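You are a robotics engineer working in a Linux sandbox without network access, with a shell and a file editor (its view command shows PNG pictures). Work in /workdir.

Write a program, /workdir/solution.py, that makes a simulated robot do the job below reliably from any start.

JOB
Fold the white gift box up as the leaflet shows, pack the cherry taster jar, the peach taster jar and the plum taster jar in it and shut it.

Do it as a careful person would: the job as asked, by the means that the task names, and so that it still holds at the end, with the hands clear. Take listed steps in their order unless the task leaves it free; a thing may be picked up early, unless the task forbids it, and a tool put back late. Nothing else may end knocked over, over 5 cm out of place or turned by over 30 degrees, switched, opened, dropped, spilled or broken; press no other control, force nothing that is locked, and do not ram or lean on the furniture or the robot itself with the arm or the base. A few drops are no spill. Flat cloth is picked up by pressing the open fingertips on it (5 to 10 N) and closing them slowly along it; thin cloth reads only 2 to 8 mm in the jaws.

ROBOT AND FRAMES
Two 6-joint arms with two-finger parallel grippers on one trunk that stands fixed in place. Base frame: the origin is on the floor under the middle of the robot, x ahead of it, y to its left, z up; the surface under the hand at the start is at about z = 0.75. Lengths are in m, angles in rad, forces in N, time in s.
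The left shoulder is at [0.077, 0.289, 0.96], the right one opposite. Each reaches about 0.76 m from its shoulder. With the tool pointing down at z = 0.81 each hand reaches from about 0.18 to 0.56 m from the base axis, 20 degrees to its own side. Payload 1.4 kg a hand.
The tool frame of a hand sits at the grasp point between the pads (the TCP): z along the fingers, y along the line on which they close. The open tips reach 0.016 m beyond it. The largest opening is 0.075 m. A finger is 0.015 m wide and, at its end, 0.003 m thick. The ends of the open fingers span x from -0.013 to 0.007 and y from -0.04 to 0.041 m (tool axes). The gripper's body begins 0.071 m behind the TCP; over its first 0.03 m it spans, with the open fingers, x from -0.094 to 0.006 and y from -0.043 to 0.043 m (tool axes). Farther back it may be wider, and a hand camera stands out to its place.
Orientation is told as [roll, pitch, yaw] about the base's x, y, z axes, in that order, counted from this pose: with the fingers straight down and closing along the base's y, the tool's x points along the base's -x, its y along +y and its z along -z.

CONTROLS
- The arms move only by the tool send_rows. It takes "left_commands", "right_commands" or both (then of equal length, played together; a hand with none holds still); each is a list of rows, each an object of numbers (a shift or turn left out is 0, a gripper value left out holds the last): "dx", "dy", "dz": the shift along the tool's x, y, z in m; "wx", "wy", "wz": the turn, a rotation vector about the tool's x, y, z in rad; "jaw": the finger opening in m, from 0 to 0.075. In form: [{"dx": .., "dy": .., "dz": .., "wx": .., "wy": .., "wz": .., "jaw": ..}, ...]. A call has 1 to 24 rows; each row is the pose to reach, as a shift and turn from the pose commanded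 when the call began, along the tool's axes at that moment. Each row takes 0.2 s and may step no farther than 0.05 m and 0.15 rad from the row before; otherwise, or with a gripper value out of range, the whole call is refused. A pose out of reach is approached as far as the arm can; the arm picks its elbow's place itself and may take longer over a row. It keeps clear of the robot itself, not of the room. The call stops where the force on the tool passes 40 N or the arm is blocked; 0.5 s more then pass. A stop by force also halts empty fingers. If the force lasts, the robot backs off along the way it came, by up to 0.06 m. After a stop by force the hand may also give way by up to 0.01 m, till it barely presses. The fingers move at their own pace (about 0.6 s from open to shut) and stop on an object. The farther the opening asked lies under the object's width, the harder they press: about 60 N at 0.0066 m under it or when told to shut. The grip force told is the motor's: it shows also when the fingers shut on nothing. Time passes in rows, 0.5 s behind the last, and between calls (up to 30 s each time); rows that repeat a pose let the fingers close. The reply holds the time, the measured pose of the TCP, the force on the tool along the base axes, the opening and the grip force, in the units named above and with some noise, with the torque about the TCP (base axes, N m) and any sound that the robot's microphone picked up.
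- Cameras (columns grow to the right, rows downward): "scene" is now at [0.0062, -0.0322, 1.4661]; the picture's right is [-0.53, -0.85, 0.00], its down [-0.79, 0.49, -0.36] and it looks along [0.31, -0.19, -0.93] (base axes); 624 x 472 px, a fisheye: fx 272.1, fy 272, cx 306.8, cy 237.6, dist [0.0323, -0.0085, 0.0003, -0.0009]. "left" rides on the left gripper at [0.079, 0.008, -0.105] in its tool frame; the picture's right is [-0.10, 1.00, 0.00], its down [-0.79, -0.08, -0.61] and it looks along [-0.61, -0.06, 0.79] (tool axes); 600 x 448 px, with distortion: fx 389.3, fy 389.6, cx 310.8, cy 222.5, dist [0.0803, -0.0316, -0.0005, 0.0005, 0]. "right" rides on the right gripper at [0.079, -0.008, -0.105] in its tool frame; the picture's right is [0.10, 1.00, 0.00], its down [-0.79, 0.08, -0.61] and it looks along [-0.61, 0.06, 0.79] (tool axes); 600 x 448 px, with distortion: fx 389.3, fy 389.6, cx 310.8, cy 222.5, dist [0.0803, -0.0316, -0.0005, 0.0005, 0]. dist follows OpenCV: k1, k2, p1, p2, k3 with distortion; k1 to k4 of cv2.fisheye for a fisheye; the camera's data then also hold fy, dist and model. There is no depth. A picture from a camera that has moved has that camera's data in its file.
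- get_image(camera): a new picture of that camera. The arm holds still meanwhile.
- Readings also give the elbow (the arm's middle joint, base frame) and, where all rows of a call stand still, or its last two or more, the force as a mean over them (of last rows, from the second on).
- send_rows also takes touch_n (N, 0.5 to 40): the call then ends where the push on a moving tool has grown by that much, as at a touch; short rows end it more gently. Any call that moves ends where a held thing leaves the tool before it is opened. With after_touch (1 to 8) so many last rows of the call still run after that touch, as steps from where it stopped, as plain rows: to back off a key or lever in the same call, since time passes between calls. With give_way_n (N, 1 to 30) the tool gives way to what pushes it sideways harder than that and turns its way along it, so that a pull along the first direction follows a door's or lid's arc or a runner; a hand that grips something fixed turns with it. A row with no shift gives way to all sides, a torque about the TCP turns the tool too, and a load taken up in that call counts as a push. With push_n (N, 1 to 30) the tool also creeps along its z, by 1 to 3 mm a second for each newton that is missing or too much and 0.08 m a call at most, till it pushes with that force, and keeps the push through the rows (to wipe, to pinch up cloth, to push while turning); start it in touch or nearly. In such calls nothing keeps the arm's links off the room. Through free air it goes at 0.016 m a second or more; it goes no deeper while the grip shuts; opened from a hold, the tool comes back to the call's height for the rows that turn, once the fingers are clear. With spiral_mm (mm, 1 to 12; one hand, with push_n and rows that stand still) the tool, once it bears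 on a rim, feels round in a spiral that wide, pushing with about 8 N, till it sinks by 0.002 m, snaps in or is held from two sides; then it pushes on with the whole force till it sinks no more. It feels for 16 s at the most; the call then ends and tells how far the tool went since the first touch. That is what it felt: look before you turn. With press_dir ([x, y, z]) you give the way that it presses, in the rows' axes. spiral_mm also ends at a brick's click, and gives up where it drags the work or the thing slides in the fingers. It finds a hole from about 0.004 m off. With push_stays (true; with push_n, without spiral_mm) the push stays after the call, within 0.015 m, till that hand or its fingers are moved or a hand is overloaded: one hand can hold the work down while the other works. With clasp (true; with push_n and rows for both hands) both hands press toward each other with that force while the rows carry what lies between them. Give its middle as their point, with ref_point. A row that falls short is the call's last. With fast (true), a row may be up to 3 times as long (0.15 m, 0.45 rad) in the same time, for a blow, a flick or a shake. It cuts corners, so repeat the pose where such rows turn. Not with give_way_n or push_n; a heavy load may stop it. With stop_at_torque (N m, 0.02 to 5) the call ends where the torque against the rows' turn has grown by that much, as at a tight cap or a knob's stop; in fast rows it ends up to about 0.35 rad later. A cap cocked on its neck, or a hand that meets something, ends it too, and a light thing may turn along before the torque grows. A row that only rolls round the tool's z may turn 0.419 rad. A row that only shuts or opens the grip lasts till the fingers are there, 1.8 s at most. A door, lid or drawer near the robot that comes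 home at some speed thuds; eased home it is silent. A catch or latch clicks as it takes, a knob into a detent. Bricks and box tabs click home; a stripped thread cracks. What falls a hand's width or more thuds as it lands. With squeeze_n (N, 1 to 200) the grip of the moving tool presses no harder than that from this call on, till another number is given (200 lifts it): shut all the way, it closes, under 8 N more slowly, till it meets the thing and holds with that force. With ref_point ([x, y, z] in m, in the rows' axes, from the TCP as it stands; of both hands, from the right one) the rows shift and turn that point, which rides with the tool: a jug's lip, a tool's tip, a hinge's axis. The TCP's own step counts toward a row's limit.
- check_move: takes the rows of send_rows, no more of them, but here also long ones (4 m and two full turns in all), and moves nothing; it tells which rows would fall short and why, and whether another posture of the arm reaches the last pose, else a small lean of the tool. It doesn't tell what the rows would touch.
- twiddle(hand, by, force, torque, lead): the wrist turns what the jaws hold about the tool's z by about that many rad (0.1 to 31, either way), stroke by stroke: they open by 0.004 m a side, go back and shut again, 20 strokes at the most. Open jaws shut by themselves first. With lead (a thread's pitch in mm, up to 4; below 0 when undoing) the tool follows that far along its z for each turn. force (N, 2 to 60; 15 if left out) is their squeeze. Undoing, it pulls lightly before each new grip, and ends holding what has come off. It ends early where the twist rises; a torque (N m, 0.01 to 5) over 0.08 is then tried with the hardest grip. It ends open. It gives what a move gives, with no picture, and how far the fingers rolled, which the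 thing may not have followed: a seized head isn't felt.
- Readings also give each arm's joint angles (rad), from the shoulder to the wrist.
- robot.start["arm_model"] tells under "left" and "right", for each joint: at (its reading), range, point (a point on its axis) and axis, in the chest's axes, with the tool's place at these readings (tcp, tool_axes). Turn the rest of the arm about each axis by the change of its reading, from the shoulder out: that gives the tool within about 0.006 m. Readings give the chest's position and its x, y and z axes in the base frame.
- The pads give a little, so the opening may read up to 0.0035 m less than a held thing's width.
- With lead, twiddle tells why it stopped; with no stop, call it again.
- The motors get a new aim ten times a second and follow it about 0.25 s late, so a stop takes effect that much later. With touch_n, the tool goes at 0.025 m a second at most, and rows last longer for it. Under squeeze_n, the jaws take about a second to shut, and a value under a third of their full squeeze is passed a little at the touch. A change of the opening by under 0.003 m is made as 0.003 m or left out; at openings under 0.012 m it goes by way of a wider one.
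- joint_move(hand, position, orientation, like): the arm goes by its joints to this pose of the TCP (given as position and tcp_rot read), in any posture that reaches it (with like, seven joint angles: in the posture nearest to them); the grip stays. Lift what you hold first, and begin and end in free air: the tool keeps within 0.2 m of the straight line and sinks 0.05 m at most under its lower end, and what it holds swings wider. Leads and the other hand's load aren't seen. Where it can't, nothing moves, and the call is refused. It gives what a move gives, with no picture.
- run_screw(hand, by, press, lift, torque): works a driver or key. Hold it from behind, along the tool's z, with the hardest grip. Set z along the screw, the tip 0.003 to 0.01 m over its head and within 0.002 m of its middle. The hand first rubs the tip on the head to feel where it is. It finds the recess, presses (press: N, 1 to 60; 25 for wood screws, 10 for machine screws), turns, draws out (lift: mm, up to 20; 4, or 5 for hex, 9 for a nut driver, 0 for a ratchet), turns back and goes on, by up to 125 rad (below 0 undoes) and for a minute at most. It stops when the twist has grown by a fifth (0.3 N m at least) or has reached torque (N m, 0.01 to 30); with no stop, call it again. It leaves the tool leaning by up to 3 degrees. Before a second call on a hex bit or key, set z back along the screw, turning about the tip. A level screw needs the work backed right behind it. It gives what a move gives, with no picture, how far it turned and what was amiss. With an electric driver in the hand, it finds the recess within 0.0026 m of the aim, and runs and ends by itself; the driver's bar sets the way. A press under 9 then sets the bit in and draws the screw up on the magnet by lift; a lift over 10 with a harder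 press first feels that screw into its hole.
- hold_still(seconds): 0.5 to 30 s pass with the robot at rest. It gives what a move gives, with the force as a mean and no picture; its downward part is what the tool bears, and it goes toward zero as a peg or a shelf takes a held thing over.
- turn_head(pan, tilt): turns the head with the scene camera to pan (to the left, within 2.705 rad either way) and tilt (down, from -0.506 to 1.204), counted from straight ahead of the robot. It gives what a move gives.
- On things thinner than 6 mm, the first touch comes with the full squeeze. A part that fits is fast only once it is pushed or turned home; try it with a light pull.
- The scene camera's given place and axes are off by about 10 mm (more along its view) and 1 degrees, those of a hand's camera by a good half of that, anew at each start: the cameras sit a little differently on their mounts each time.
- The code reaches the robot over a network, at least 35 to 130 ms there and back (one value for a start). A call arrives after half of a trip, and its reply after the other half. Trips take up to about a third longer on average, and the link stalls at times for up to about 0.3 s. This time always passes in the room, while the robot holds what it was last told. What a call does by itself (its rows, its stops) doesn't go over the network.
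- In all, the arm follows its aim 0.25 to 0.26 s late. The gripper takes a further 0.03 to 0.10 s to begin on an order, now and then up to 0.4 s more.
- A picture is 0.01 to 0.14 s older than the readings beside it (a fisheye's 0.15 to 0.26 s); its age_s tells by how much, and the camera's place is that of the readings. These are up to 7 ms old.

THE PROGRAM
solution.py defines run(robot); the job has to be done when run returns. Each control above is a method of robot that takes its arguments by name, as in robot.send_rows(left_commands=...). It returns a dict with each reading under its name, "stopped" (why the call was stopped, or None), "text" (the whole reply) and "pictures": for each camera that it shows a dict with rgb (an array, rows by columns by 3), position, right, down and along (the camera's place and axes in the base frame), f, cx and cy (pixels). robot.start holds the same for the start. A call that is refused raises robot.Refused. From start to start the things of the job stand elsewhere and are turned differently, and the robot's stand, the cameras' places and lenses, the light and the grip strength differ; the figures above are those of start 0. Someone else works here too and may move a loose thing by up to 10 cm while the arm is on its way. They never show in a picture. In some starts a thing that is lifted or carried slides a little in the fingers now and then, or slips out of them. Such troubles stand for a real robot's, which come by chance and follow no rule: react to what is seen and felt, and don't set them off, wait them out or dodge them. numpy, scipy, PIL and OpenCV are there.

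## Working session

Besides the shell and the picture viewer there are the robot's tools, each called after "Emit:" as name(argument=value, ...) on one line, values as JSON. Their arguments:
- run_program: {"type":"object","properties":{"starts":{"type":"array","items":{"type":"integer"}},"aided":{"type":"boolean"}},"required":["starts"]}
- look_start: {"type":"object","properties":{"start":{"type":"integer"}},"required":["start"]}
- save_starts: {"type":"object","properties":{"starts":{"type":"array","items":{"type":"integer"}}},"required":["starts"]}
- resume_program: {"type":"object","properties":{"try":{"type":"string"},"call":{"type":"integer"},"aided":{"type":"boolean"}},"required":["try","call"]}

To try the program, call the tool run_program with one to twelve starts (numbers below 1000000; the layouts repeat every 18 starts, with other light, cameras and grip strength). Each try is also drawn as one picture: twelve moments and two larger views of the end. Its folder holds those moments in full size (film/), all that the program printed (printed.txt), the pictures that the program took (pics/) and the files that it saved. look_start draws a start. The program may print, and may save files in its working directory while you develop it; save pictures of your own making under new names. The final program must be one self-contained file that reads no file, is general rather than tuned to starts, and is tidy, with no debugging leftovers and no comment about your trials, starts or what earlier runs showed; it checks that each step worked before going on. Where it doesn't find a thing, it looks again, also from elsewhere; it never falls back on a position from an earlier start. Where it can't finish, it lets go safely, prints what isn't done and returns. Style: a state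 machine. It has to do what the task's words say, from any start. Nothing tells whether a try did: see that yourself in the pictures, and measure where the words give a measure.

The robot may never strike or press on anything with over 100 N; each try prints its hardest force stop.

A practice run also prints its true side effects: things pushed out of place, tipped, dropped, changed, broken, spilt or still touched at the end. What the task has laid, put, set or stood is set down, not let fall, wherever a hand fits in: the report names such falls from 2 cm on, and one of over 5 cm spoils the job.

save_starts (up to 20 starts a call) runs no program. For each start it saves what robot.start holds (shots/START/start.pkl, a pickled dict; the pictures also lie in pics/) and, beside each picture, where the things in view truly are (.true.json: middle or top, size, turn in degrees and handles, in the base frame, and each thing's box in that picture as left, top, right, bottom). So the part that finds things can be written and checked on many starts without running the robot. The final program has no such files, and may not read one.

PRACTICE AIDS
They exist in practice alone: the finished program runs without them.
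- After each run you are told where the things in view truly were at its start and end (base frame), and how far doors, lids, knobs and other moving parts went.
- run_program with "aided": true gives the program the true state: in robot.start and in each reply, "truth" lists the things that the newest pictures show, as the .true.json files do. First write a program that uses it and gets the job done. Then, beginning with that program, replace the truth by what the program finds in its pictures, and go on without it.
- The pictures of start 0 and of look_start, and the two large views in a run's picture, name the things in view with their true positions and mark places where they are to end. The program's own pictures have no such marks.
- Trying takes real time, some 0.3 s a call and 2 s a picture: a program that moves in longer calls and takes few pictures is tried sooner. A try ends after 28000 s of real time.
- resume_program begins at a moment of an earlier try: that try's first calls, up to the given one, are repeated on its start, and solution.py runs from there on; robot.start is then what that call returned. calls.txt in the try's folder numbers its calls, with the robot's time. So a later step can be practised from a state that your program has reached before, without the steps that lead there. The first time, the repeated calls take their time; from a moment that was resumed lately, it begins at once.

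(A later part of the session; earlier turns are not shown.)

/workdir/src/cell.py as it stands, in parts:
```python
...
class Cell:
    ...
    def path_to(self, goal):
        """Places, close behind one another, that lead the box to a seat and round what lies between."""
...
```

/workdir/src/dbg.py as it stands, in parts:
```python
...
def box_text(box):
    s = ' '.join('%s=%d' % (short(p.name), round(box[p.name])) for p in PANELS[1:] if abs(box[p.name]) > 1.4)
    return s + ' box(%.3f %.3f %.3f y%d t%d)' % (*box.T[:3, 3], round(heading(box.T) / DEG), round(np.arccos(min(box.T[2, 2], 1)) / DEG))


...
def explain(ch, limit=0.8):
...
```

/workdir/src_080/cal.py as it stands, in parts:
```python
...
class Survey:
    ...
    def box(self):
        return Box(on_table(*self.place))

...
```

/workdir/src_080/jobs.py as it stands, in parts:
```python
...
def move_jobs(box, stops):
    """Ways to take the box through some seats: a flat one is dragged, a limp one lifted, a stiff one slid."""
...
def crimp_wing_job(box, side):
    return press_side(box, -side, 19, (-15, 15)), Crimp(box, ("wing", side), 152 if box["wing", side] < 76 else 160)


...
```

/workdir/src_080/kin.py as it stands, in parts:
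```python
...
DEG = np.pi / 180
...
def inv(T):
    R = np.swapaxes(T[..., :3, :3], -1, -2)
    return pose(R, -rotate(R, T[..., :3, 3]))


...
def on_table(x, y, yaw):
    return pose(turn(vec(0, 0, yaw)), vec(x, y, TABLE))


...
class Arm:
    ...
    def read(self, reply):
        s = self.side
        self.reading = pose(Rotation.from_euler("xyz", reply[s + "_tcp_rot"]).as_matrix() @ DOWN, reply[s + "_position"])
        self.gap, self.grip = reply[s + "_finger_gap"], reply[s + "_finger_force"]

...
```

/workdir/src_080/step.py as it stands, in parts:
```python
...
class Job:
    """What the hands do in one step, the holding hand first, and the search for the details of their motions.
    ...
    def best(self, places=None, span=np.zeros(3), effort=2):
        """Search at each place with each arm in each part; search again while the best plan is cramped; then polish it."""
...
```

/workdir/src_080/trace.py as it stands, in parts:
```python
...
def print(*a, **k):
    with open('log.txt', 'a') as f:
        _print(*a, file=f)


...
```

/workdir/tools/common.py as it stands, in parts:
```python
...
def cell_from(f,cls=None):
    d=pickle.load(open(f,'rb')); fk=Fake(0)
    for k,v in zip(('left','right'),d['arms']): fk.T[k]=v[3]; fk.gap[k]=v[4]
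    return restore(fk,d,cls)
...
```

Emit:
run_program(starts=[67,69,70,71], aided=true)

```text
start 67: the program ran to its end; ended at 1807 s after 791 calls; force stops 0; side effects: none; picture: runs/080_start67/film.png
truly, at the start (base frame, m): white gift box middle [0.332, 0.126, 0.751], turned -67.0 degrees; cherry taster jar middle [0.257, -0.329, 0.773], turned -27.0 degrees; white gift box inside top [0.335, 0.127, 0.753], turned -67.0 degrees; peach taster jar middle [0.293, -0.257, 0.773], turned -27.0 degrees; plum taster jar middle [0.33, -0.186, 0.773], turned -27.0 degrees; white gift box right front ear middle [0.301, -0.009, 0.751], turned to -0.0 degrees (shut 90.0, open 0.0); white gift box front wall middle [0.256, 0.094, 0.751], turned to 0.0 degrees (shut 90.0, open 0.0); taster jar tray middle [0.293, -0.257, 0.755], turned -27.0 degrees; white gift box right outer wall middle [0.38, 0.012, 0.751], turned to -0.0 degrees (shut 90.0, open 0.0); white gift box right wall top middle [0.393, -0.02, 0.751], turned to -0.0 degrees (shut 90.0, open 0.0); white gift box right inner wall middle [0.406, -0.05, 0.751], turned to -0.0 degrees (shut 90.0, open 0.0); white gift box left front ear middle [0.214, 0.198, 0.751], turned to -0.0 degrees (shut 90.0, open 0.0); white gift box right back ear middle [0.45, 0.053, 0.751], turned to 0.0 degrees (shut 90.0, open 0.0); white gift box back wall middle [0.408, 0.158, 0.751], turned to -0.0 degrees (shut 90.0, open 0.0); white gift box left outer wall middle [0.284, 0.24, 0.751], turned to -0.0 degrees (shut 90.0, open 0.0); white gift box left wall top middle [0.271, 0.271, 0.751], turned to -0.0 degrees (shut 90.0, open 0.0)
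truly, at the end (base frame, m): white gift box middle [0.408, -0.002, 0.751], turned -93.0 degrees; taster jar tray middle [0.293, -0.257, 0.755], turned -27.0 degrees; white gift box right wall top middle [0.404, -0.092, 0.813], turned to 88.9 degrees (shut 90.0, open 0.0); white gift box left wall top middle [0.412, 0.088, 0.812], turned to 94.8 degrees (shut 90.0, open 0.0); white gift box right outer wall middle [0.404, -0.096, 0.782], turned to 89.5 degrees (shut 90.0, open 0.0); white gift box left outer wall middle [0.412, 0.091, 0.782], turned to 89.6 degrees (shut 90.0, open 0.0); white gift box right inner wall middle [0.404, -0.088, 0.783], turned to 90.4 degrees (shut 90.0, open 0.0); white gift box left lid wing middle [0.413, 0.079, 0.788], turned to 91.6 degrees (shut 90.0, open 0.0)
truly, parts that move: white gift box right front ear turns from 90 (shut) to 0 (open) degrees: -0 at the start, -70.7 to 168.4 on the way, 89.4 at the end; white gift box front wall turns from 90 (shut) to 0 (open) degrees: 0 at the start, -0.1 to 158.8 on the way, 89.2 at the end; white gift box right outer wall turns from 90 (shut) to 0 (open) degrees: -0 at the start, -0 to 90.4 on the way, 89.5 at the end; white gift box right wall top turns from 90 (shut) to 0 (open) degrees: -0 at the start, -0 to 99.1 on the way, 88.9 at the end; white gift box right inner wall turns from 90 (shut) to 0 (open) degrees: -0 at the start, -0.1 to 106 on the way, 90.4 at the end; white gift box left front ear turns from 90 (shut) to 0 (open) degrees: -0 at the start, -70.7 to 172 on the way, 89.4 at the end; white gift box right back ear turns from 90 (shut) to 0 (open) degrees: 0 at the start, -4.6 to 157.4 on the way, 89.5 at the end; white gift box back wall turns from 90 (shut) to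 0 (open) degrees: -0 at the start, -0 to 143.8 on the way, 91.2 at the end
END 1807 [] troubles 0 crashes 0

start 69: the program ran to its end; ended at 1803 s after 765 calls; force stops 0; side effects: none; picture: runs/080_start69/film.png
truly, at the start (base frame, m): white gift box middle [0.421, 0.098, 0.751], turned -106.0 degrees; cherry taster jar middle [0.325, -0.253, 0.773], turned -69.0 degrees; white gift box inside top [0.425, 0.097, 0.753], turned -106.0 degrees; peach taster jar middle [0.4, -0.225, 0.773], turned -69.0 degrees; plum taster jar middle [0.475, -0.196, 0.773], turned -69.0 degrees; white gift box front wall middle [0.342, 0.121, 0.751], turned to 0.0 degrees (shut 90.0, open 0.0); taster jar tray middle [0.4, -0.225, 0.755], turned -69.0 degrees; white gift box right front ear middle [0.312, 0.013, 0.751], turned to -0.0 degrees (shut 90.0, open 0.0); white gift box right inner wall middle [0.367, -0.085, 0.751], turned to -0.0 degrees (shut 90.0, open 0.0); white gift box right wall top middle [0.376, -0.053, 0.751], turned to -0.0 degrees (shut 90.0, open 0.0); white gift box right outer wall middle [0.386, -0.021, 0.751], turned to -0.0 degrees (shut 90.0, open 0.0); white gift box left front ear middle [0.375, 0.229, 0.751], turned to -0.0 degrees (shut 90.0, open 0.0); white gift box left outer wall middle [0.456, 0.217, 0.751], turned to -0.0 degrees (shut 90.0, open 0.0); white gift box back wall middle [0.5, 0.075, 0.751], turned to -0.0 degrees (shut 90.0, open 0.0); white gift box right back ear middle [0.466, -0.033, 0.751], turned to 0.0 degrees (shut 90.0, open 0.0); white gift box left wall top middle [0.465, 0.25, 0.751], turned to -0.0 degrees (shut 90.0, open 0.0)
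truly, at the end (base frame, m): white gift box left front ear middle [0.391, 0.224, 0.781], turned to 89.4 degrees (shut 90.0, open 0.0); white gift box left wall top middle [0.414, 0.206, 0.813], turned to 85.1 degrees (shut 90.0, open 0.0); taster jar tray middle [0.4, -0.225, 0.755], turned -69.0 degrees; white gift box front wall middle [0.318, 0.166, 0.782], turned to 89.2 degrees (shut 90.0, open 0.0); white gift box left outer wall middle [0.416, 0.209, 0.782], turned to 89.6 degrees (shut 90.0, open 0.0); white gift box tuck flap middle [0.32, 0.164, 0.781], turned to 88.2 degrees (shut 90.0, open 0.0); white gift box left inner wall middle [0.412, 0.203, 0.783], turned to 94.2 degrees (shut 90.0, open 0.0); white gift box lid middle [0.359, 0.134, 0.81], turned to 91.4 degrees (shut 90.0, open 0.0); white gift box right wall top middle [0.304, 0.063, 0.813], turned to 90.2 degrees (shut 90.0, open 0.0); white gift box back wall middle [0.4, 0.103, 0.782], turned to 91.2 degrees (shut 90.0, open 0.0); white gift box right lid wing middle [0.312, 0.07, 0.788], turned to 94.5 degrees (shut 90.0, open 0.0); white gift box right outer wall middle [0.302, 0.06, 0.782], turned to 89.5 degrees (shut 90.0, open 0.0)
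truly, parts that move: white gift box front wall turns from 90 (shut) to 0 (open) degrees: 0 at the start, -0.6 to 159.8 on the way, 89.2 at the end; white gift box right front ear turns from 90 (shut) to 0 (open) degrees: -0 at the start, -74.3 to 170.4 on the way, 89.4 at the end; white gift box right inner wall turns from 90 (shut) to 0 (open) degrees: -0 at the start, -0 to 110.2 on the way, 89.1 at the end; white gift box right wall top turns from 90 (shut) to 0 (open) degrees: -0 at the start, -0.1 to 98.4 on the way, 90.2 at the end; white gift box right outer wall turns from 90 (shut) to 0 (open) degrees: -0 at the start, -0 to 90.2 on the way, 89.5 at the end; white gift box left front ear turns from 90 (shut) to 0 (open) degrees: -0 at the start, -74.3 to 172 on the way, 89.4 at the end; white gift box left outer wall turns from 90 (shut) to 0 (open) degrees: -0 at the start, -0 to 90.3 on the way, 89.6 at the end; white gift box back wall turns from 90 (shut) to 0 (open) degrees: -0 at the start, -0 to 146.1 on the way, 91.2 at the end
END 1802 [] troubles 0 crashes 0

start 70: the program ran to its end; ended at 1805 s after 762 calls; force stops 0; side effects: none; picture: runs/080_start70/film.png
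truly, at the start (base frame, m): white gift box middle [0.325, 0.271, 0.751], turned -96.0 degrees; cherry taster jar middle [0.452, -0.12, 0.773], turned 121.0 degrees; white gift box inside top [0.329, 0.271, 0.753], turned -96.0 degrees; peach taster jar middle [0.383, -0.161, 0.773], turned 121.0 degrees; plum taster jar middle [0.315, -0.202, 0.773], turned 121.0 degrees; white gift box right outer wall middle [0.312, 0.148, 0.751], turned to -0.0 degrees (shut 90.0, open 0.0); white gift box right back ear middle [0.393, 0.151, 0.751], turned to 0.0 degrees (shut 90.0, open 0.0); taster jar tray middle [0.383, -0.161, 0.755], turned 121.0 degrees; white gift box back wall middle [0.407, 0.263, 0.751], turned to -0.0 degrees (shut 90.0, open 0.0); white gift box right wall top middle [0.309, 0.114, 0.751], turned to -0.0 degrees (shut 90.0, open 0.0); white gift box right front ear middle [0.233, 0.168, 0.751], turned to -0.0 degrees (shut 90.0, open 0.0); white gift box front wall middle [0.244, 0.28, 0.751], turned to 0.0 degrees (shut 90.0, open 0.0); white gift box right inner wall middle [0.305, 0.082, 0.751], turned to -0.0 degrees (shut 90.0, open 0.0); white gift box right lid wing middle [0.476, 0.151, 0.751], turned to 0.0 degrees (shut 90.0, open 0.0); white gift box lid middle [0.487, 0.254, 0.751], turned to -0.0 degrees (shut 90.0, open 0.0); white gift box left back ear middle [0.417, 0.375, 0.751], turned to 0.0 degrees (shut 90.0, open 0.0)
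truly, at the end (base frame, m): white gift box middle [0.373, 0.047, 0.751], turned -81.0 degrees; white gift box left wall top middle [0.358, 0.136, 0.812], turned to 94.4 degrees (shut 90.0, open 0.0); white gift box left outer wall middle [0.357, 0.139, 0.782], turned to 89.6 degrees (shut 90.0, open 0.0); white gift box left front ear middle [0.329, 0.131, 0.781], turned to 89.4 degrees (shut 90.0, open 0.0); white gift box left inner wall middle [0.359, 0.132, 0.782], turned to 84.9 degrees (shut 90.0, open 0.0); white gift box left lid wing middle [0.361, 0.127, 0.788], turned to 92.6 degrees (shut 90.0, open 0.0); taster jar tray middle [0.383, -0.161, 0.755], turned 121.0 degrees; white gift box lid middle [0.373, 0.047, 0.81], turned to 91.4 degrees (shut 90.0, open 0.0); white gift box right wall top middle [0.387, -0.042, 0.813], turned to 82.8 degrees (shut 90.0, open 0.0); white gift box front wall middle [0.321, 0.038, 0.782], turned to 89.2 degrees (shut 90.0, open 0.0); white gift box tuck flap middle [0.324, 0.039, 0.781], turned to 88.2 degrees (shut 90.0, open 0.0)
truly, parts that move: white gift box right outer wall turns from 90 (shut) to 0 (open) degrees: -0 at the start, -8.6 to 90.4 on the way, 89.6 at the end; white gift box right back ear turns from 90 (shut) to 0 (open) degrees: 0 at the start, -8.5 to 156.5 on the way, 89.4 at the end; white gift box back wall turns from 90 (shut) to 0 (open) degrees: -0 at the start, -0 to 145.6 on the way, 91.2 at the end; white gift box right wall top turns from 90 (shut) to 0 (open) degrees: -0 at the start, -0 to 99.3 on the way, 82.8 at the end; white gift box right front ear turns from 90 (shut) to 0 (open) degrees: -0 at the start, -75.8 to 168.2 on the way, 89.4 at the end; white gift box front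 wall turns from 90 (shut) to 0 (open) degrees: 0 at the start, 0 to 160.3 on the way, 89.2 at the end; white gift box right inner wall turns from 90 (shut) to 0 (open) degrees: -0 at the start, -0 to 110.9 on the way, 96.4 at the end; white gift box right lid wing turns from 90 (shut) to 0 (open) degrees: 0 at the start, -0.4 to 153.1 on the way, 91.1 at the end
END 1805 [] troubles 0 crashes 0

start 71: the program ran to its end; ended at 1916 s after 792 calls; force stops 0; side effects: none; picture: runs/080_start71/film.png
truly, at the start (base frame, m): white gift box middle [0.381, 0.237, 0.751], turned -129.0 degrees; cherry taster jar middle [0.333, -0.125, 0.773], turned -104.0 degrees; white gift box inside top [0.384, 0.234, 0.753], turned -129.0 degrees; peach taster jar middle [0.411, -0.145, 0.773], turned -104.0 degrees; plum taster jar middle [0.488, -0.165, 0.773], turned -104.0 degrees; taster jar tray middle [0.411, -0.145, 0.755], turned -104.0 degrees; white gift box right outer wall middle [0.303, 0.14, 0.751], turned to -0.0 degrees (shut 90.0, open 0.0); white gift box right front ear middle [0.247, 0.199, 0.751], turned to -0.0 degrees (shut 90.0, open 0.0); white gift box right wall top middle [0.282, 0.114, 0.751], turned to -0.0 degrees (shut 90.0, open 0.0); white gift box right inner wall middle [0.261, 0.088, 0.751], turned to -0.0 degrees (shut 90.0, open 0.0); white gift box right back ear middle [0.373, 0.099, 0.751], turned to 0.0 degrees (shut 90.0, open 0.0); white gift box front wall middle [0.317, 0.288, 0.751], turned to 0.0 degrees (shut 90.0, open 0.0); white gift box back wall middle [0.445, 0.185, 0.751], turned to -0.0 degrees (shut 90.0, open 0.0); white gift box right lid wing middle [0.442, 0.054, 0.751], turned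 to 0.0 degrees (shut 90.0, open 0.0); white gift box lid middle [0.507, 0.135, 0.751], turned to -0.0 degrees (shut 90.0, open 0.0); white gift box left front ear middle [0.388, 0.375, 0.751], turned to -0.0 degrees (shut 90.0, open 0.0)
truly, at the end (base frame, m): white gift box middle [0.387, 0.106, 0.751], turned -115.0 degrees; white gift box left front ear middle [0.399, 0.2, 0.781], turned to 89.4 degrees (shut 90.0, open 0.0); white gift box left wall top middle [0.426, 0.187, 0.813], turned to 87.2 degrees (shut 90.0, open 0.0); white gift box left outer wall middle [0.427, 0.19, 0.782], turned to 89.5 degrees (shut 90.0, open 0.0); white gift box left inner wall middle [0.424, 0.184, 0.783], turned to 92.1 degrees (shut 90.0, open 0.0); white gift box left lid wing middle [0.423, 0.178, 0.788], turned to 94.8 degrees (shut 90.0, open 0.0); white gift box front wall middle [0.34, 0.128, 0.782], turned to 89.2 degrees (shut 90.0, open 0.0); white gift box tuck flap middle [0.343, 0.127, 0.781], turned to 88.1 degrees (shut 90.0, open 0.0); white gift box lid middle [0.388, 0.106, 0.81], turned to 91.5 degrees (shut 90.0, open 0.0); taster jar tray middle [0.411, -0.145, 0.755], turned -104.0 degrees; white gift box back wall middle [0.433, 0.084, 0.782], turned to 91.2 degrees (shut 90.0, open 0.0); white gift box right wall top middle [0.349, 0.024, 0.812], turned to 93.1 degrees (shut 90.0, open 0.0)
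truly, parts that move: white gift box right outer wall turns from 90 (shut) to 0 (open) degrees: -0 at the start, -0 to 90.4 on the way, 89.6 at the end; white gift box right front ear turns from 90 (shut) to 0 (open) degrees: -0 at the start, -75 to 167.7 on the way, 89.4 at the end; white gift box right wall top turns from 90 (shut) to 0 (open) degrees: -0 at the start, -0 to 99.1 on the way, 93.1 at the end; white gift box right inner wall turns from 90 (shut) to 0 (open) degrees: -0 at the start, -0.1 to 110.3 on the way, 86.2 at the end; white gift box right back ear turns from 90 (shut) to 0 (open) degrees: 0 at the start, -8.5 to 159.5 on the way, 89.4 at the end; white gift box front wall turns from 90 (shut) to 0 (open) degrees: 0 at the start, -0.1 to 160.1 on the way, 89.2 at the end; white gift box back wall turns from 90 (shut) to 0 (open) degrees: -0 at the start, -0 to 145.5 on the way, 91.2 at the end; white gift box right lid wing turns from 90 (shut) to 0 (open) degrees: 0 at the start, -0.2 to 155.9 on the way, 92.6 at the end
END 1916 [] troubles 0 crashes 0
```

```bash
cd /workdir; python3 tools/brief.py 080 67 69 70 71; for s in 67 69 70 71; do echo $s; grep -c ALARM runs/080_start$s/log.txt; grep ' jar [a-z]* 0' runs/080_start$s/log.txt | cut -c1-110; tail -1 runs/080_start$s/log.txt | cut -c1-250; done
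```

```text
67  131:lifot>>>>... 395:rafw. 426:rabw>.. 544:crfw. 592:crbw>>. 698:forfei>>. 811:forbei>. 882:folfei>. 960:folbei. 997:rarsw. 1027:ralsw. 1058:rorswo>. 1173:rolswo>. 1281:ch>.. 1352:pe.. 1392:pl.. 1426:forw. 1476:folw>. 1546:fot. 1585:crt. 1618:crrw>>>>>>>>>!. 1701:crlw. 1751:shl.{rW+15}
69  147:lifot>>>>.. 373:rafw. 405:rabw>>. 523:crfw. 570:crbw>. 655:forfei>. 736:forbei. 771:folfei>. 852:folbei. 893:rarsw. 925:ralsw. 955:rorswo>. 1073:rolswo>. 1186:ch>.. 1253:pe... 1299:pl.. 1334:forw. 1388:folw>. 1465:fot. 1506:crt. 1542:crrw>>. 1689:crlw. 1743:shl.{rW+13,lW-60}
70  135:lifot>>>. 289:rafw. 318:rabw>. 399:crfw. 453:crbw>. 537:forfei>..>. 745:forbei. 784:folfei>. 866:folbei!. 906:rarsw. 936:ralsw. 967:rorswo>. 1085:rolswo>. 1207:ch.. 1244:pe.. 1279:pl..S 1366:forw. 1410:folw>. 1499:fot>. 1569:crt. 1607:crrw. 1660:crlw>. 1748:shl.{TK+12,lW+15}
71  140:lifot>>>>. 339:rafw. 368:rabw>. 451:crfw. 497:crbw>. 582:forfei>. 657:forbei>. 733:folfei>. 812:folbei!. 856:rarsw. 890:ralsw. 922:rorswo>. 1041:rolswo>>>. 1270:ch.. 1310:pe.. 1354:pl.. 1391:forw. 1436:folw>. 1521:fot>. 1586:crt. 1622:crrw>>. 1753:crlw. 1807:shl.{lW+13}.{lW+13}
67
0
1360 jar peach 0.95 [ 0.282 -0.257  0.754] true [[0.293, -0.257, 0.773]]
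1392 jar peach 0.76 [0.425 0.067 0.753] true [[0.434, 0.065, 0.772]]
1807 END [] lfe=89 lO=90 lT=95 lI=84 lW=92 rfe=89 rO=90 rT=89 rI=90 rW=93 (408 -2 y-93 t0) cpu 669
69
0
1260 jar peach 0.84 [ 0.368 -0.225  0.754] true [[0.37, -0.224, 0.773]]
1266 jar peach 0.39 [ 0.365 -0.224  0.754] true [[0.37, -0.224, 0.773]]
1299 jar peach 0.72 [0.421 0.059 0.753] true [[0.42, 0.062, 0.772]]
1802 END [] F=89 B=91 L=91 TK=88 lfe=89 lO=90 lT=85 lI=94 rO=90 rT=90 rW=94 (359 134 y-127 t0) cpu 455
70
0
1244 jar cherry 0.75 [0.379 0.103 0.753] true [[0.384, 0.103, 0.772]]
1250 jar peach 0.95 [ 0.376 -0.16   0.754] true [[0.383, -0.161, 0.773]]
1279 jar peach 0.57 [0.354 0.067 0.753] true [[0.358, 0.066, 0.772]]
1323 jar plum 0.00 [0.356 0.09  0.753] true [[0.413, 0.139, 0.772]]
1330 jar plum 0.00 [ 0.266 -0.     0.753] true [[0.413, 0.139, 0.772]]
1330 jar plum 0.12 [ 0.499 -0.362  0.75 ] true [[0.413, 0.139, 0.772]]
1340 jar plum 0.00 [ 0.266 -0.     0.753] true [[0.413, 0.139, 0.772]]
1346 jar plum 0.00 [ 0.237 -0.034  0.753] true [[0.413, 0.139, 0.772]]
1805 END [] F=89 L=91 TK=88 lfe=89 lO=90 lT=94 lI=85 lW=93 rT=83 (373 47 y-81 t0) cpu 488
71
0
1310 jar cherry 0.78 [0.362 0.117 0.753] true [[0.372, 0.115, 0.772]]
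1324 jar peach 0.57 [ 0.4   -0.141  0.754] true [[0.411, -0.145, 0.773]]
1354 jar peach 0.63 [0.336 0.077 0.753] true [[0.345, 0.074, 0.772]]
1361 jar plum 0.52 [ 0.478 -0.163  0.754] true [[0.488, -0.165, 0.773]]
1391 jar plum 0.38 [0.389 0.148 0.753] true [[0.398, 0.147, 0.772]]
1916 END [] F=89 B=91 L=92 TK=88 lfe=89 lO=90 lT=87 lI=92 lW=95 rT=93 (387 106 y-115 t0) cpu 552
```

View /workdir/runs/080_start71/film.png

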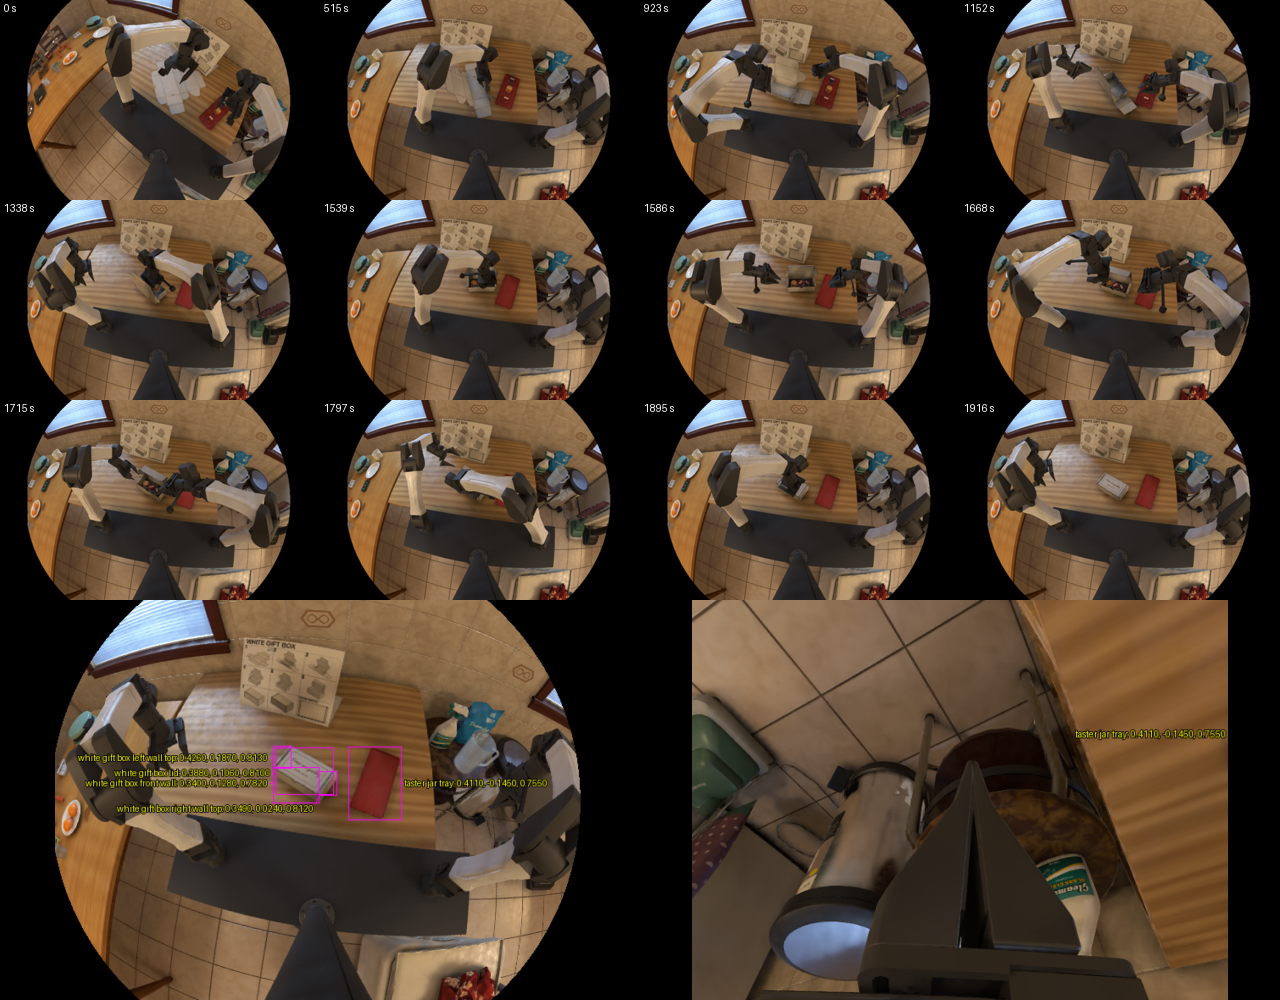

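```bash
cd /workdir; awk '$1>=1275 && $1<=1372' runs/080_start70/log.txt | cut -c1-235; echo; grep 'plan ' runs/080_start67/log.txt | awk '$1>=1615 && $1<=1702' | cut -c1-150
```

```text
1276    . r -46,-4,16 F 0,0,-3 g41 ft0/1 | F=89 B=91 lfe=90 lO=90 lT=83 lI=96 rO=90 rT=80 rI=99 (383 106 y54 t0)
1277    . r -46,-4,17 F 0,0,-1 g52 ft0/1 | F=89 B=91 lfe=90 lO=90 lT=83 lI=96 rO=90 rT=80 rI=99 (383 106 y54 t0)
1279    . r -46,-4,82 F 0,0,1 g52 ft2/1 | F=89 B=91 lfe=90 lO=90 lT=83 lI=96 rO=90 rT=80 rI=99 (383 106 y54 t0)
1279 jar peach 0.57 [0.354 0.067 0.753] true [[0.358, 0.066, 0.772]]
1279 -- PLAN n532 
1279 plan plum: l cost 6 room 0.71 cpu 2 
1279 -- PICK_JAR n532 plum
1293 jar plum 1.15 [ 0.307 -0.202  0.754] true [[0.315, -0.202, 0.773]]
1293 do Ferry l 0.37 -1.11 0.03 0.02 -0.14 0.38 0.11 0.95
1299    . l -292,-125,16 F 0,0,0 g74 ft12/1 | F=89 B=91 lfe=90 lO=90 lT=83 lI=96 rfe=90 (383 106 y54 t0)
1303    . l -291,-124,17 F 0,0,0 g41 ft3/1 | F=89 B=91 lfe=90 lO=90 lT=83 lI=96 rfe=90 (383 106 y54 t0)
1304    . l -289,-122,59 F 0,0,2 g41 ft6/2 | F=89 B=91 lfe=90 lO=90 lT=83 lI=96 rfe=90 (383 106 y54 t0)
1304 -- PLAN n542 
1304 plan plum: l cost 4 room 0.73 cpu 0 
1304 -- PLACE_JAR n542 plum
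1309 do Ferry l 0.37 2.75 0.03 0.02 -0.50 0.38 0.11 0.95
1311    . l 47,-4,66 F 0,0,-1 g41 ft1/1 | F=89 B=91 lT=83 rfe=90 rbe=90 rO=90 rT=80 rI=99 (383 106 y54 t0)
1314    . l 46,-4,22 F 0,0,0 g41 ft1/1 | F=89 B=91 lfe=90 lI=96 rfe=90 rbe=90 rO=90 rT=80 rI=99 (383 106 y54 t0)
1318    . l 41,-6,21 F 0,0,1 g41 ft2/1 | F=89 B=91 lfe=90 lI=96 rfe=90 rbe=90 rO=90 rT=80 rI=99 (383 106 y54 t0)
1319    . l 41,-5,17 F 0,0,-2 g41 ft0/1 | F=89 B=91 lfe=90 lI=96 rfe=90 rbe=90 rO=90 rT=80 rI=99 (383 106 y54 t0)
1321    . l 41,-6,18 F 0,0,1 g52 ft0/0 | F=89 B=91 lfe=90 lI=96 rfe=90 rbe=90 rO=90 rT=80 rI=99 (383 106 y54 t0)
1323    . l 41,-5,87 F 0,0,1 g52 ft2/1 | F=89 B=91 lT=83 rfe=90 rbe=90 rO=90 rT=80 rI=99 (383 106 y54 t0)
1323 jar plum 0.00 [0.356 0.09  0.753] true [[0.413, 0.139, 0.772]]
1323 -- SEEK_JAR n556 plum
1330 jar plum 0.00 [ 0.266 -0.     0.753] true [[0.413, 0.139, 0.772]]
1330 jar plum 0.12 [ 0.499 -0.362  0.75 ] true [[0.413, 0.139, 0.772]]
1340 jar plum 0.00 [ 0.266 -0.     0.753] true [[0.413, 0.139, 0.772]]
1346 jar plum 0.00 [ 0.237 -0.034  0.753] true [[0.413, 0.139, 0.772]]
1352 jar plum 1.15 [0.406 0.138 0.753] true [[0.413, 0.139, 0.772]]
1352 -- INSPECT n565 
1352 look1 sh0.82 F=90 B=90 TK=-2 rfe=89 rbe=90 rO=89 rT=86 rI=94 lfe=89 lbe=89 lO=90 lT=86 lI=94 box(0.378 0.105 0.750 y55 t0) ERR -5 -1 y0.6 rT+6 rI-5 cpu 0
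1366 look3 sh0.75 F=90 B=90 TK=-2 rfe=89 rbe=90 rO=90 rT=86 rI=94 lfe=90 lbe=89 lO=90 lT=86 lI=94 box(0.377 0.105 0.750 y54 t0) ERR -6 -1 y0.3 rT+6 rI-5 cpu 0
1366 -- PLAN n572 
1366 plan fold the right wing: r cost 10 room 0.66 cpu 2 
1366 -- FOLD n572 fold the right wing
1371 do Press+Pinch r -158 -30 0.33 0.19 -0.02 108 183 -1.66 -0.15 0.38 0.11 0.95

1618 plan crease the right wing: l cost 14 room 1.04 cpu 6 -> (0.37 0.01 -75)
1618 plan crease the right wing: l cost 17 room 0.78 cpu 10 -> (0.36 0.12 -123)
1618 plan crease the right wing: l cost 19 room 0.78 cpu 10 -> (0.35 0.05 -118)
1618 plan crease the right wing: l cost 19 room 1.03 cpu 9 -> (0.34 0.06 -82)
1618 plan crease the right wing: l cost 19 room 0.80 cpu 9 -> (0.33 0.00 -89)
1618 plan crease the right wing: l cost 20 room 0.79 cpu 9 -> (0.37 0.10 -106)
1618 plan crease the right wing: l cost 23 room 1.16 cpu 9 -> (0.31 0.08 -105)
1618 plan crease the right wing: l cost 22 room 0.73 cpu 9 -> (0.40 0.15 -114)
1618 plan crease the right wing: l cost 20 room 0.75 cpu 9 -> (0.38 0.12 -139)
1618 plan crease the right wing: l cost 41 room 0.10 cpu 3 
1701 plan crease the left wing: r cost 7 room 1.06 cpu 1 
```

```bash
cd /workdir; export OMP_NUM_THREADS=1; grep -B3 -m1 'plan crease the right wing' runs/080_start67/log.txt | cut -c1-250; n=$(grep -B1 -m1 'plan crease the right wing' runs/080_start67/log.txt | head -1 | grep -o 'n[0-9]*' | tr -d n); cat > /tmp/d.py <<E
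exec(open('/workdir/tools/common.py').read())
c=cell_from('runs/080_start67/cp$n.pkl'); print(box_text(c.box))
for goal in (on_table(0.37,0.01,-75*DEG),on_table(0.36,0.12,-123*DEG)):
    seat,path=c.box.seat(),c.path_to(goal)
    stops=path[np.linspace(0,len(path)-1,4).round().astype(int)]
    for m in move_jobs(c.box,list(inv(seat)@on_table(*stops.T))): explain(Job(c,*m).best(),0.6)
explain(Job(c,*crimp_wing_job(c.box,1)).best())
E
python3 /tmp/d.py; sed -n 200,398p src/motions.py
```

```text
1612 look1 sh0.93 F=90 B=91 L=6 TK=73 rfe=90 rbe=90 rW=70 rO=90 rT=86 rI=94 lfe=90 lbe=90 lW=67 lO=89 lT=86 lI=94 box(0.399 -0.001 0.749 y-92 t1) ERR -9 1 y-0.2  cpu 0
1618 look3 sh0.82 F=90 B=89 L=9 TK=70 rfe=90 rbe=89 rW=69 rO=90 rT=86 rI=94 lfe=90 lbe=90 lW=69 lO=89 lT=86 lI=94 box(0.398 -0.002 0.751 y-92 t0) ERR -10 0 y-0.3  cpu 1
1618 -- PLAN n719 
1618 plan crease the right wing: l cost 14 room 1.04 cpu 6 -> (0.37 0.01 -75)
F=90 B=89 L=9 TK=70 rfe=90 rbe=89 rW=69 rO=90 rT=86 rI=94 lfe=90 lbe=90 lW=69 lO=89 lT=86 lI=94 box(0.398 -0.002 0.751 y-92 t0)
  l cost 62.8 room 0.28 flaws 0.2 seat 0.0; 0.0 box(h0) 0.3 b17; 0.1 box(h0) 0.6 b46; 0.2 box(h0) 0.6 b46; 0.3 box(h0) 0.6 b46; 0.4 box(h0) 0.6 b46; 0.5 box(h0) 0.6 b46; 0.6 box(h0) 0.6 b46; 0.7 box(h0) 0.6 b46; 0.8 box(h0) 0.3 b17
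  x -28 -87 0.66 0.11 0.40 -0.00 -1.61
  r cost 422.4 room -0.54 flaws 0.1 seat 0.0; 0.0 obst -0.5 b58; 0.1 box(h0) -0.2 b12; 0.2 box(h0) -0.2 b12; 0.3 box(h0) -0.2 b12; 0.4 box(h0) -0.2 b12; 0.5 box(h0) -0.2 b12; 0.6 box(h0) -0.2 b12; 0.7 box(h0) -0.2 b12
  x 144 -32 2.34 0.52 0.40 -0.00 -1.61
  r cost 627.4 room -2.79 flaws 0.1 seat 0.0; 0.8 obst -2.8 b58; 0.1 box(h0) -0.1 b34; 0.2 box(h0) -0.2 b12; 0.3 box(h0) -0.2 b12; 0.4 box(h0) -0.2 b12; 0.5 box(h0) -0.2 b12; 0.6 box(h0) -0.2 b12; 0.7 box(h0) -0.1 b34
  x -144 -32 0.80 -0.01 0.40 -0.00 -1.61
  r cost 65.4 room 0.24 flaws 0.2 seat 0.0; 0.8 obst 0.4 b58; 0.0 box(h0) 0.2 b39; 0.1 box(h0) 0.6 b44; 0.2 box(h0) 0.6 b44; 0.3 box(h0) 0.6 b44; 0.4 box(h0) 0.6 b44; 0.5 box(h0) 0.6 b44; 0.6 box(h0) 0.6 b44; 0.7 box(h0) 0.6 b44; 0.8 box(h0) 0.2 b39
  x 29 -87 2.45 -0.91 0.40 -0.00 -1.61
  l cost 703.6 room -3.19 flaws 0.1 seat 0.0; 0.8 obst -3.2 b58; 0.1 box(h0) -0.2 b46; 0.2 box(h0) -0.2 b46; 0.3 box(h0) -0.2 b46; 0.4 box(h0) -0.2 b46; 0.5 box(h0) -0.2 b46; 0.6 box(h0) -0.2 b46; 0.7 box(h0) -0.2 b46
  x 144 -31 2.34 0.86 0.40 -0.00 -1.61
  l cost 390.4 room -0.16 flaws 0.1 seat 0.0; 0.0 obst -0.1 b58; 0.1 box(h0) -0.1 b34; 0.2 box(h0) -0.2 b12; 0.3 box(h0) -0.2 b12; 0.4 box(h0) -0.2 b12; 0.5 box(h0) -0.2 b12; 0.6 box(h0) -0.2 b12; 0.7 box(h0) -0.1 b34
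  x -144 -32 0.80 -0.42 0.40 -0.00 -1.61
  l cost 42.8 room 0.10 flaws 25.0 seat 0.0; 0.2 lag 0.1; 0.0 box(h0) 0.6 b52; 0.4 box(h0) 0.6 b52
  x -158 -15 -0.29 0.24 -1.17 169 -1.39 -0.08 -0.01 -0.52 0.40 -0.00 -1.61
        self.now, self.panels, self.stops, self.holds, self.behind = box.local(), panels, stops, holds, behind
        self.bounds = [xs, ys, ways, (-1, 1)]

    def keys(self, x, y, way, flip):
        along, across = vec(np.cos(way), np.sin(way), 0), vec(0, 0, np.sign(flip))
        grip = pose(np.stack([np.cross(across, along), across, along], -1), vec(x, y, 4.7 if self.behind else 1.5) * MM)
        at = lambda box: box.frames[INDEX[self.panels[0]]] @ grip
        held = dict(touched=self.panels + self.behind, depth=self.REACH)
        T, stage = at(self.now), HOLD if self.holds else WORK
        keys = [Key(stage, backed(T, 65 * MM), self.OPEN, self.now), Key(stage, T, self.OPEN, self.now, speed=0.08, rest=1),
                Key(stage, T, 0, self.now, **held, rest=5, squeeze_n=40)]
        for box, force, point, dwell in self.stops:
            T = at(box)
            torque = np.zeros(3) if point is None else np.cross(point - apply(T, TIP), force)
            keys.append(Key(stage, T, 0, box, force, **held, torque=torque, speed=0.12, dwell=dwell))
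        keys += [Key(LEAVE, T, 0, None, **held, speed=0.12)] * self.holds
        return keys + [Key(LEAVE, T, self.OPEN, None, rest=2), Key(LEAVE, backed(T, 65 * MM), self.OPEN, None)]

    def flaws(self, x, y, way, flip):
        return [0.5 * (way - np.mean(self.bounds[2]))]

    def rooms(self, x, y, way, flip):
        return [inside(self.panels, x + d * np.cos(way), y + d * np.sin(way)) / 5 for d in (-8, 12)] + [(abs(x) - 14) / 7] * ("front" in self.panels)


class Roll(Motion):
    """One finger raises a side flap and rolls it over; the other comes down outside it, and the two work its tab into the slot."""
    # Outer wall, wall top and inner wall; the opening; the push along the flap's normal and downward.
    WAY = [((60, 10, 10), 14 * MM, 2.0, 0), ((88, 13, 13), 45 * MM, 2.2, 0), ((90, 30, 22), WIDE, 4.0, 0), ((90, 48, 32), WIDE, 3.5, 1),
           ((90, 60, 45), WIDE, 0, 4.5), ((90, 68, 52), 46 * MM, 0, 4.5), ((90, 80, 65), 30 * MM, 0, 4)]

    def __init__(self, box, side):
        self.box, self.side = box.flat(), side
        self.flap = [(name, side) for name in ("outer", "top", "inner")]
        self.ears = {(name, side): 90 for name in ("front ear", "back ear")}
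        self.touch = dict(touched=self.flap + list(self.ears), speed=0.06, persist=3)
        self.deep = dict(self.touch, depth=85 * MM)
        self.curl = sum(box[name] for name in self.flap)
        self.states = [self.state(step[0]) for step in self.WAY]
        self.pushed, self.jammed, self.shut = map(self.state, [(78, 50, 60), (90, 95, 63), (90, 80, 100)])
        self.bounds = [(-25, 25), (-0.2, 0.7), (-0.9, 0.9), (-0.8, 0.8), (-1, 1)]

    def state(self, angles):
        return self.box.folded({**dict(zip(self.flap, angles)), **self.ears})

    def keys(self, y, lean, first, last, flip):
        s = self.side
        turned = lambda lean, t: turn(vec(0, s * lean, 0)) @ tool_turn(0, first + t * (last - first), np.sign(flip) * np.pi / 2)
        pad = lambda jaw: vec(0, s * np.sign(flip) * jaw / 2, TIP[2])

        def on_flap(box, jaw, t, gap):
            angle = max(sum(box[name] for name in self.flap), 105) * DEG
            along, normal = vec(s * np.cos(angle), 0, np.sin(angle)), vec(-s * np.sin(angle), 0, np.cos(angle))
            tip = box.spot(self.flap[2], s * 221, y, 0) - 19 * MM * along - gap * MM * normal
            return placed(turned(lean * (1 - t), t), tip, pad(jaw)), normal

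        def behind_wall(box, lean, gap):
            return placed(turned(lean, 1), box.spot(self.flap[0], s * 148, y, -gap), -pad(62 * MM) + 2 * TIP)

        T, keys, begin = placed(turned(0, 1), vec(s * 90, y, 13) * MM), [], len(self.WAY)
        if self.curl < 85:
            jaw, begin = self.WAY[0][1], 0
            start = on_flap(self.box, jaw, 0, 22)[0]
            keys = [Key(WORK, raised(start, 45 * MM), jaw, self.box), Key(WORK, start, jaw, self.box),
                    Key(WORK, on_flap(self.box, jaw, 0, 5)[0], jaw, self.box, **self.touch)]
        elif self.curl < 245:
            start, begin = behind_wall(self.box, 0.65, 9), 5
            keys = [Key(WORK, backed(start, 50 * MM), 62 * MM, self.box), Key(WORK, start, 62 * MM, self.box, **self.touch),
                    Key(WORK, behind_wall(self.pushed, 0.35, 0), 62 * MM, self.pushed, -2 * s * EX, **self.touch)]
        for i, (box, (_, jaw, push, down)) in list(enumerate(zip(self.states, self.WAY)))[begin:]:
            pushed, normal = on_flap(box, jaw, min(i / 4, 1), 3 * (i < 4))
            keys.append(Key(WORK, pushed, jaw, box, push * normal - down * EZ, **(self.touch if i < 4 else self.deep)))
        clear = Key(WORK, backed(T, 85 * MM), 24 * MM, self.shut)
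        if keys:
            keys.append(Key(WORK, shifted(T, -s * 9 * MM * EX), 30 * MM, self.jammed, -6 * EZ, **self.deep, rest=3))
        return (keys or [clear, Key(WORK, T, 24 * MM, self.shut, **self.deep)]) + self.clinch(T) + [clear]

    def clinch(self, T):
        """Squeeze the tab over its slot, hold it there lightly so that it can sink, and rub the inner wall down."""
        key = lambda T, jaw, down, rest, **more: Key(WORK, T, jaw * MM, self.shut, -down * EZ, **self.deep, rest=rest, **more)
        tilted, couple = placed(turn(-self.side * 3 * DEG * EY) @ T[..., :3, :3], apply(T, TIP)), -self.side * 0.3 * EY
        high = raised(T, 8 * MM)
        rub = [key(high, 20, 0, 1), key(high, 9, 0, 5), key(T, 9, 8, 2)]
        return [key(T, 0, 1, 9, squeeze_n=30), key(raised(tilted, 6 * MM), 13, 0, 4, torque=couple),
                key(tilted, 13, 3.5, 3, torque=couple)] + 3 * rub + [key(T, 24, 0, 1)]

    def flaws(self, y, lean, first, last, flip):
        return [y / 15, lean, first - last, last]


class Ferry(Motion):
    """The fingers take a standing jar from its sides and stand it on the box's floor; either half may be left out.

    The jar is lowered a little aside of its place, clear of its neighbour, and then moved up to it.
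    """
    HOLD_AT, PAD = 27 * MM, vec(-3, 0, 3) * MM

    def __init__(self, box, source, target, aside=0, lean=(0, 0.6)):
        self.box, self.source, self.target = box.flat().folded({"lid": min(box["lid"], -5)}), source, target
        self.laden, self.aside = source is None, aside
        self.bounds = [lean, ROLL, (-0.15, 0.15), (0, 0.14), (-1, 1)]

    def keys(self, lean, first, last, tip, flip):
        def grasp(foot, roll, tip=0):
            R = turn(vec(tip, 0, 0)) @ turn(vec(0, 0, roll))
            return placed(R @ tool_turn(lean, 0, 0), foot + rotate(R, self.HOLD_AT * EZ), self.PAD)

        keys, held = [], 2 * JAR_RADIUS
        holding = lambda T, *force, **pace: Key(WORK, T, 0, self.box, *force, gap=held, **pace)
        if self.source is not None:
            T = grasp(self.source, first)
            keys += [Key(WORK, raised(T, 50 * MM), WIDE, self.box), Key(WORK, T, WIDE, self.box, speed=0.08, rest=1, exact=True),
                     holding(T, rest=6, squeeze_n=40), holding(raised(T, 50 * MM), speed=0.08)]
            for key in keys:
                key.fixed = True
        if self.target is not None:
            T = grasp(self.target, last + np.pi * (flip < 0), tip)
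            beside = shifted(T, self.aside * EX)
            keys += [holding(raised(beside, 80 * MM)), holding(raised(beside, 48 * MM), speed=0.08, rest=1, exact=True),
                     holding(raised(beside, 6 * MM), speed=0.04, rest=1, exact=True), holding(raised(T, 4 * MM), speed=0.03, rest=1, exact=True),
                     holding(T, -2.5 * EZ, speed=0.03, rest=2), Key(WORK, T, held + 10 * MM, self.box, speed=0.03, rest=3),
                     Key(WORK, raised(T, 70 * MM), held + 10 * MM, self.box, speed=0.08)]
        return keys

    def flaws(self, lean, first, last, tip, flip):
        return [2 * lean, 8 * last, 10 * tip]


class Crimp(Motion):
    """One finger pushes a half-folded flap of the lid over, the other passes behind the lid, and the two squeeze the crease."""
    # The lid's lean and the flap's angle; the finger's lever; the spare opening; the push.
    TUCK_WAY = [(13, 72, 39, 33, 4), (17, 98, 39, 18, 4.5), (17, 118, 37, 0, 5)]
    WING_WAY = [(7, 88, 27, 25, 3.5), (7, 108, 26, 10, 5), (7, 125, 26, 0, 5), (7, 143, 27, -1, 3)]

    def __init__(self, box, flap, most=None):
        self.box, self.flap = box.flat(), flap
        self.panel, self.side = PANELS[INDEX[flap]], flap != "tuck" and flap[1]
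        self.way = (self.WING_WAY + [(7, most, 28, -1.5, 1.5)] if self.side else self.TUCK_WAY)[int(box[flap] > 75):]
        self.push = vec(-0.85 * self.side, 0.15, -0.25) if self.side else -EZ
        place, lean = ((160, 178), sorted((-0.5 * self.side, -1.5 * self.side))) if self.side else ((-45, 45), (-0.7, 0.7))
        self.bounds = [place, lean, (-0.4, 0.4), (-0.3, 0.3), (-1, 1)]

    def keys(self, place, lean_x, lean_y, roll, flip):
        R = tool_turn(lean_x, lean_y, roll) @ turn(vec(0, 0, np.pi * (flip < 0)))

        def at(box, lever, jaw, gap):
            x, y, _ = np.moveaxis(self.panel.pivot / MM + lever * self.panel.out + np.multiply.outer(place, abs(self.panel.axis)), -1, 0)
            return placed(R, box.spot(self.flap, x, y, -gap), vec(0, -np.sign(flip) * jaw / 2, TIP[2]))

        touch = dict(touched=("lid", self.flap), depth=60 * MM, speed=0.06, squeeze_n=20, persist=3)
        T = at(self.box, self.way[0][2], WIDE, 7)
        keys = [Key(WORK, backed(T, 45 * MM), WIDE, self.box), Key(WORK, T, WIDE, self.box, **touch)]
        for step in self.way:
            lid, angle, lever, spare, push = step
            box, jaw = self.box.folded({"lid": lid, self.flap: angle}), (lever * np.sin(angle * DEG) + 3.5 + spare) * MM
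            T = at(box, lever, jaw, 1)
            keys.append(Key(WORK, T, jaw, box, push * self.push, **touch, rest=3 * (angle > 90), dwell=8 * (step is self.way[-1])))
        box = self.box.folded({self.flap: 0.6 * angle})
        T = at(box, lever, WIDE, 9)
        return keys + [Key(WORK, T, WIDE, box, **touch, rest=2), Key(WORK, backed(T, 55 * MM), WIDE, box)]

    def flaws(self, place, lean_x, lean_y, roll, flip):
        return [(place - np.mean(self.bounds[0])) / np.ptp(self.bounds[0]) * 2, 3 * (lean_x + self.side), 4 * lean_y, 6 * roll]


class Shut(Motion):
    """The fingers squeeze the tuck toward the lid, lead it in behind the front wall and let it go; one of them pushes the lid down."""
    # Lid and tuck; for the fingers on the tuck and on the lid, the distance from the ridge and from the card; the push forward and down.
    WAY = [(13, 88, (41, 1), (4, 22), 0, 3), (18, 108, (41, 1), (22, 9), 0.3, 4.3), (23, 120, (40, 0), (33, 0), 0.5, 4.5),
           (38, 121, (40, 0), (35, 0), 0.5, 4.5), (52, 121, (40, 0), (36, 0), 0.3, 4), (62, 120, (39, 0), (36, 0), 0, 4),
           (70, 104, (22, 4), (36, 1), 0, 4.5), (78, 96, (8, 20), (36, 1), 0, 6), (90, 90, (3, 24), (36, 1), 0, 11)]

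    def __init__(self, box):
        self.box, self.tucked = box.flat(), box["lid"] > 58 and box["lid"] + box["tuck"] > 160
        self.bounds = [(-40, 40), (-0.9, 0.9), (-0.9, 0.9), (-1, 1)]

    def keys(self, x, first_lean, last_lean, flip):
        def at(box, front, back, t):
            behind = box.spot("lid", x, 211.4 - back[0], -back[1])
            across = box.spot("tuck", x, 211.4 + front[0], -front[1]) - behind
            jaw, slope = np.minimum(norm(across), WIDE), np.arctan2(-across[..., 2], -across[..., 1])
            R = turn(vec(slope, 0, 0)) @ tool_turn(first_lean + t * (last_lean - first_lean), 0, 0) @ turn(vec(0, 0, np.pi * (flip < 0)))
            return placed(R, behind + across / 2), jaw

        def state(lid, tuck):
            wings = {("wing", s): max(self.box["wing", s], min(45 + lid, 88)) for s in (1, -1)}
            return self.box.folded({"lid": max(lid, self.box["lid"]), "tuck": tuck, **wings})

        touch = dict(touched=("lid", "tuck"), depth=45 * MM, speed=0.06, squeeze_n=25, persist=3)
        T, jaw = at(self.box, (0, 20), (36, 8), 1) if self.tucked else at(self.box, (40, 7), (-18, 30), 0)
        keys = [Key(WORK, backed(T, 45 * MM), jaw, self.box), Key(WORK, T, jaw, self.box, **touch)]
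        for i, (lid, tuck, front, back, ahead, down) in list(enumerate(self.WAY))[7 * self.tucked:]:
            box = state(lid, tuck)
            T, jaw = at(box, front, back, min(i / 5, 1))
            keys.append(Key(WORK, T, jaw, box, vec(0, -ahead, -down), **touch, rest=3 * (i in (1, 2, 5)), dwell=15 * (lid == 90)))
        return keys + [Key(WORK, raised(T, 4 * MM), jaw, box, **touch), Key(WORK, raised(T, 60 * MM), jaw, box)]

    def flaws(self, x, first_lean, last_lean, flip):
        return [x / 20, 2 * first_lean, 2 * last_lean, 2 * (first_lean - last_lean)]
```

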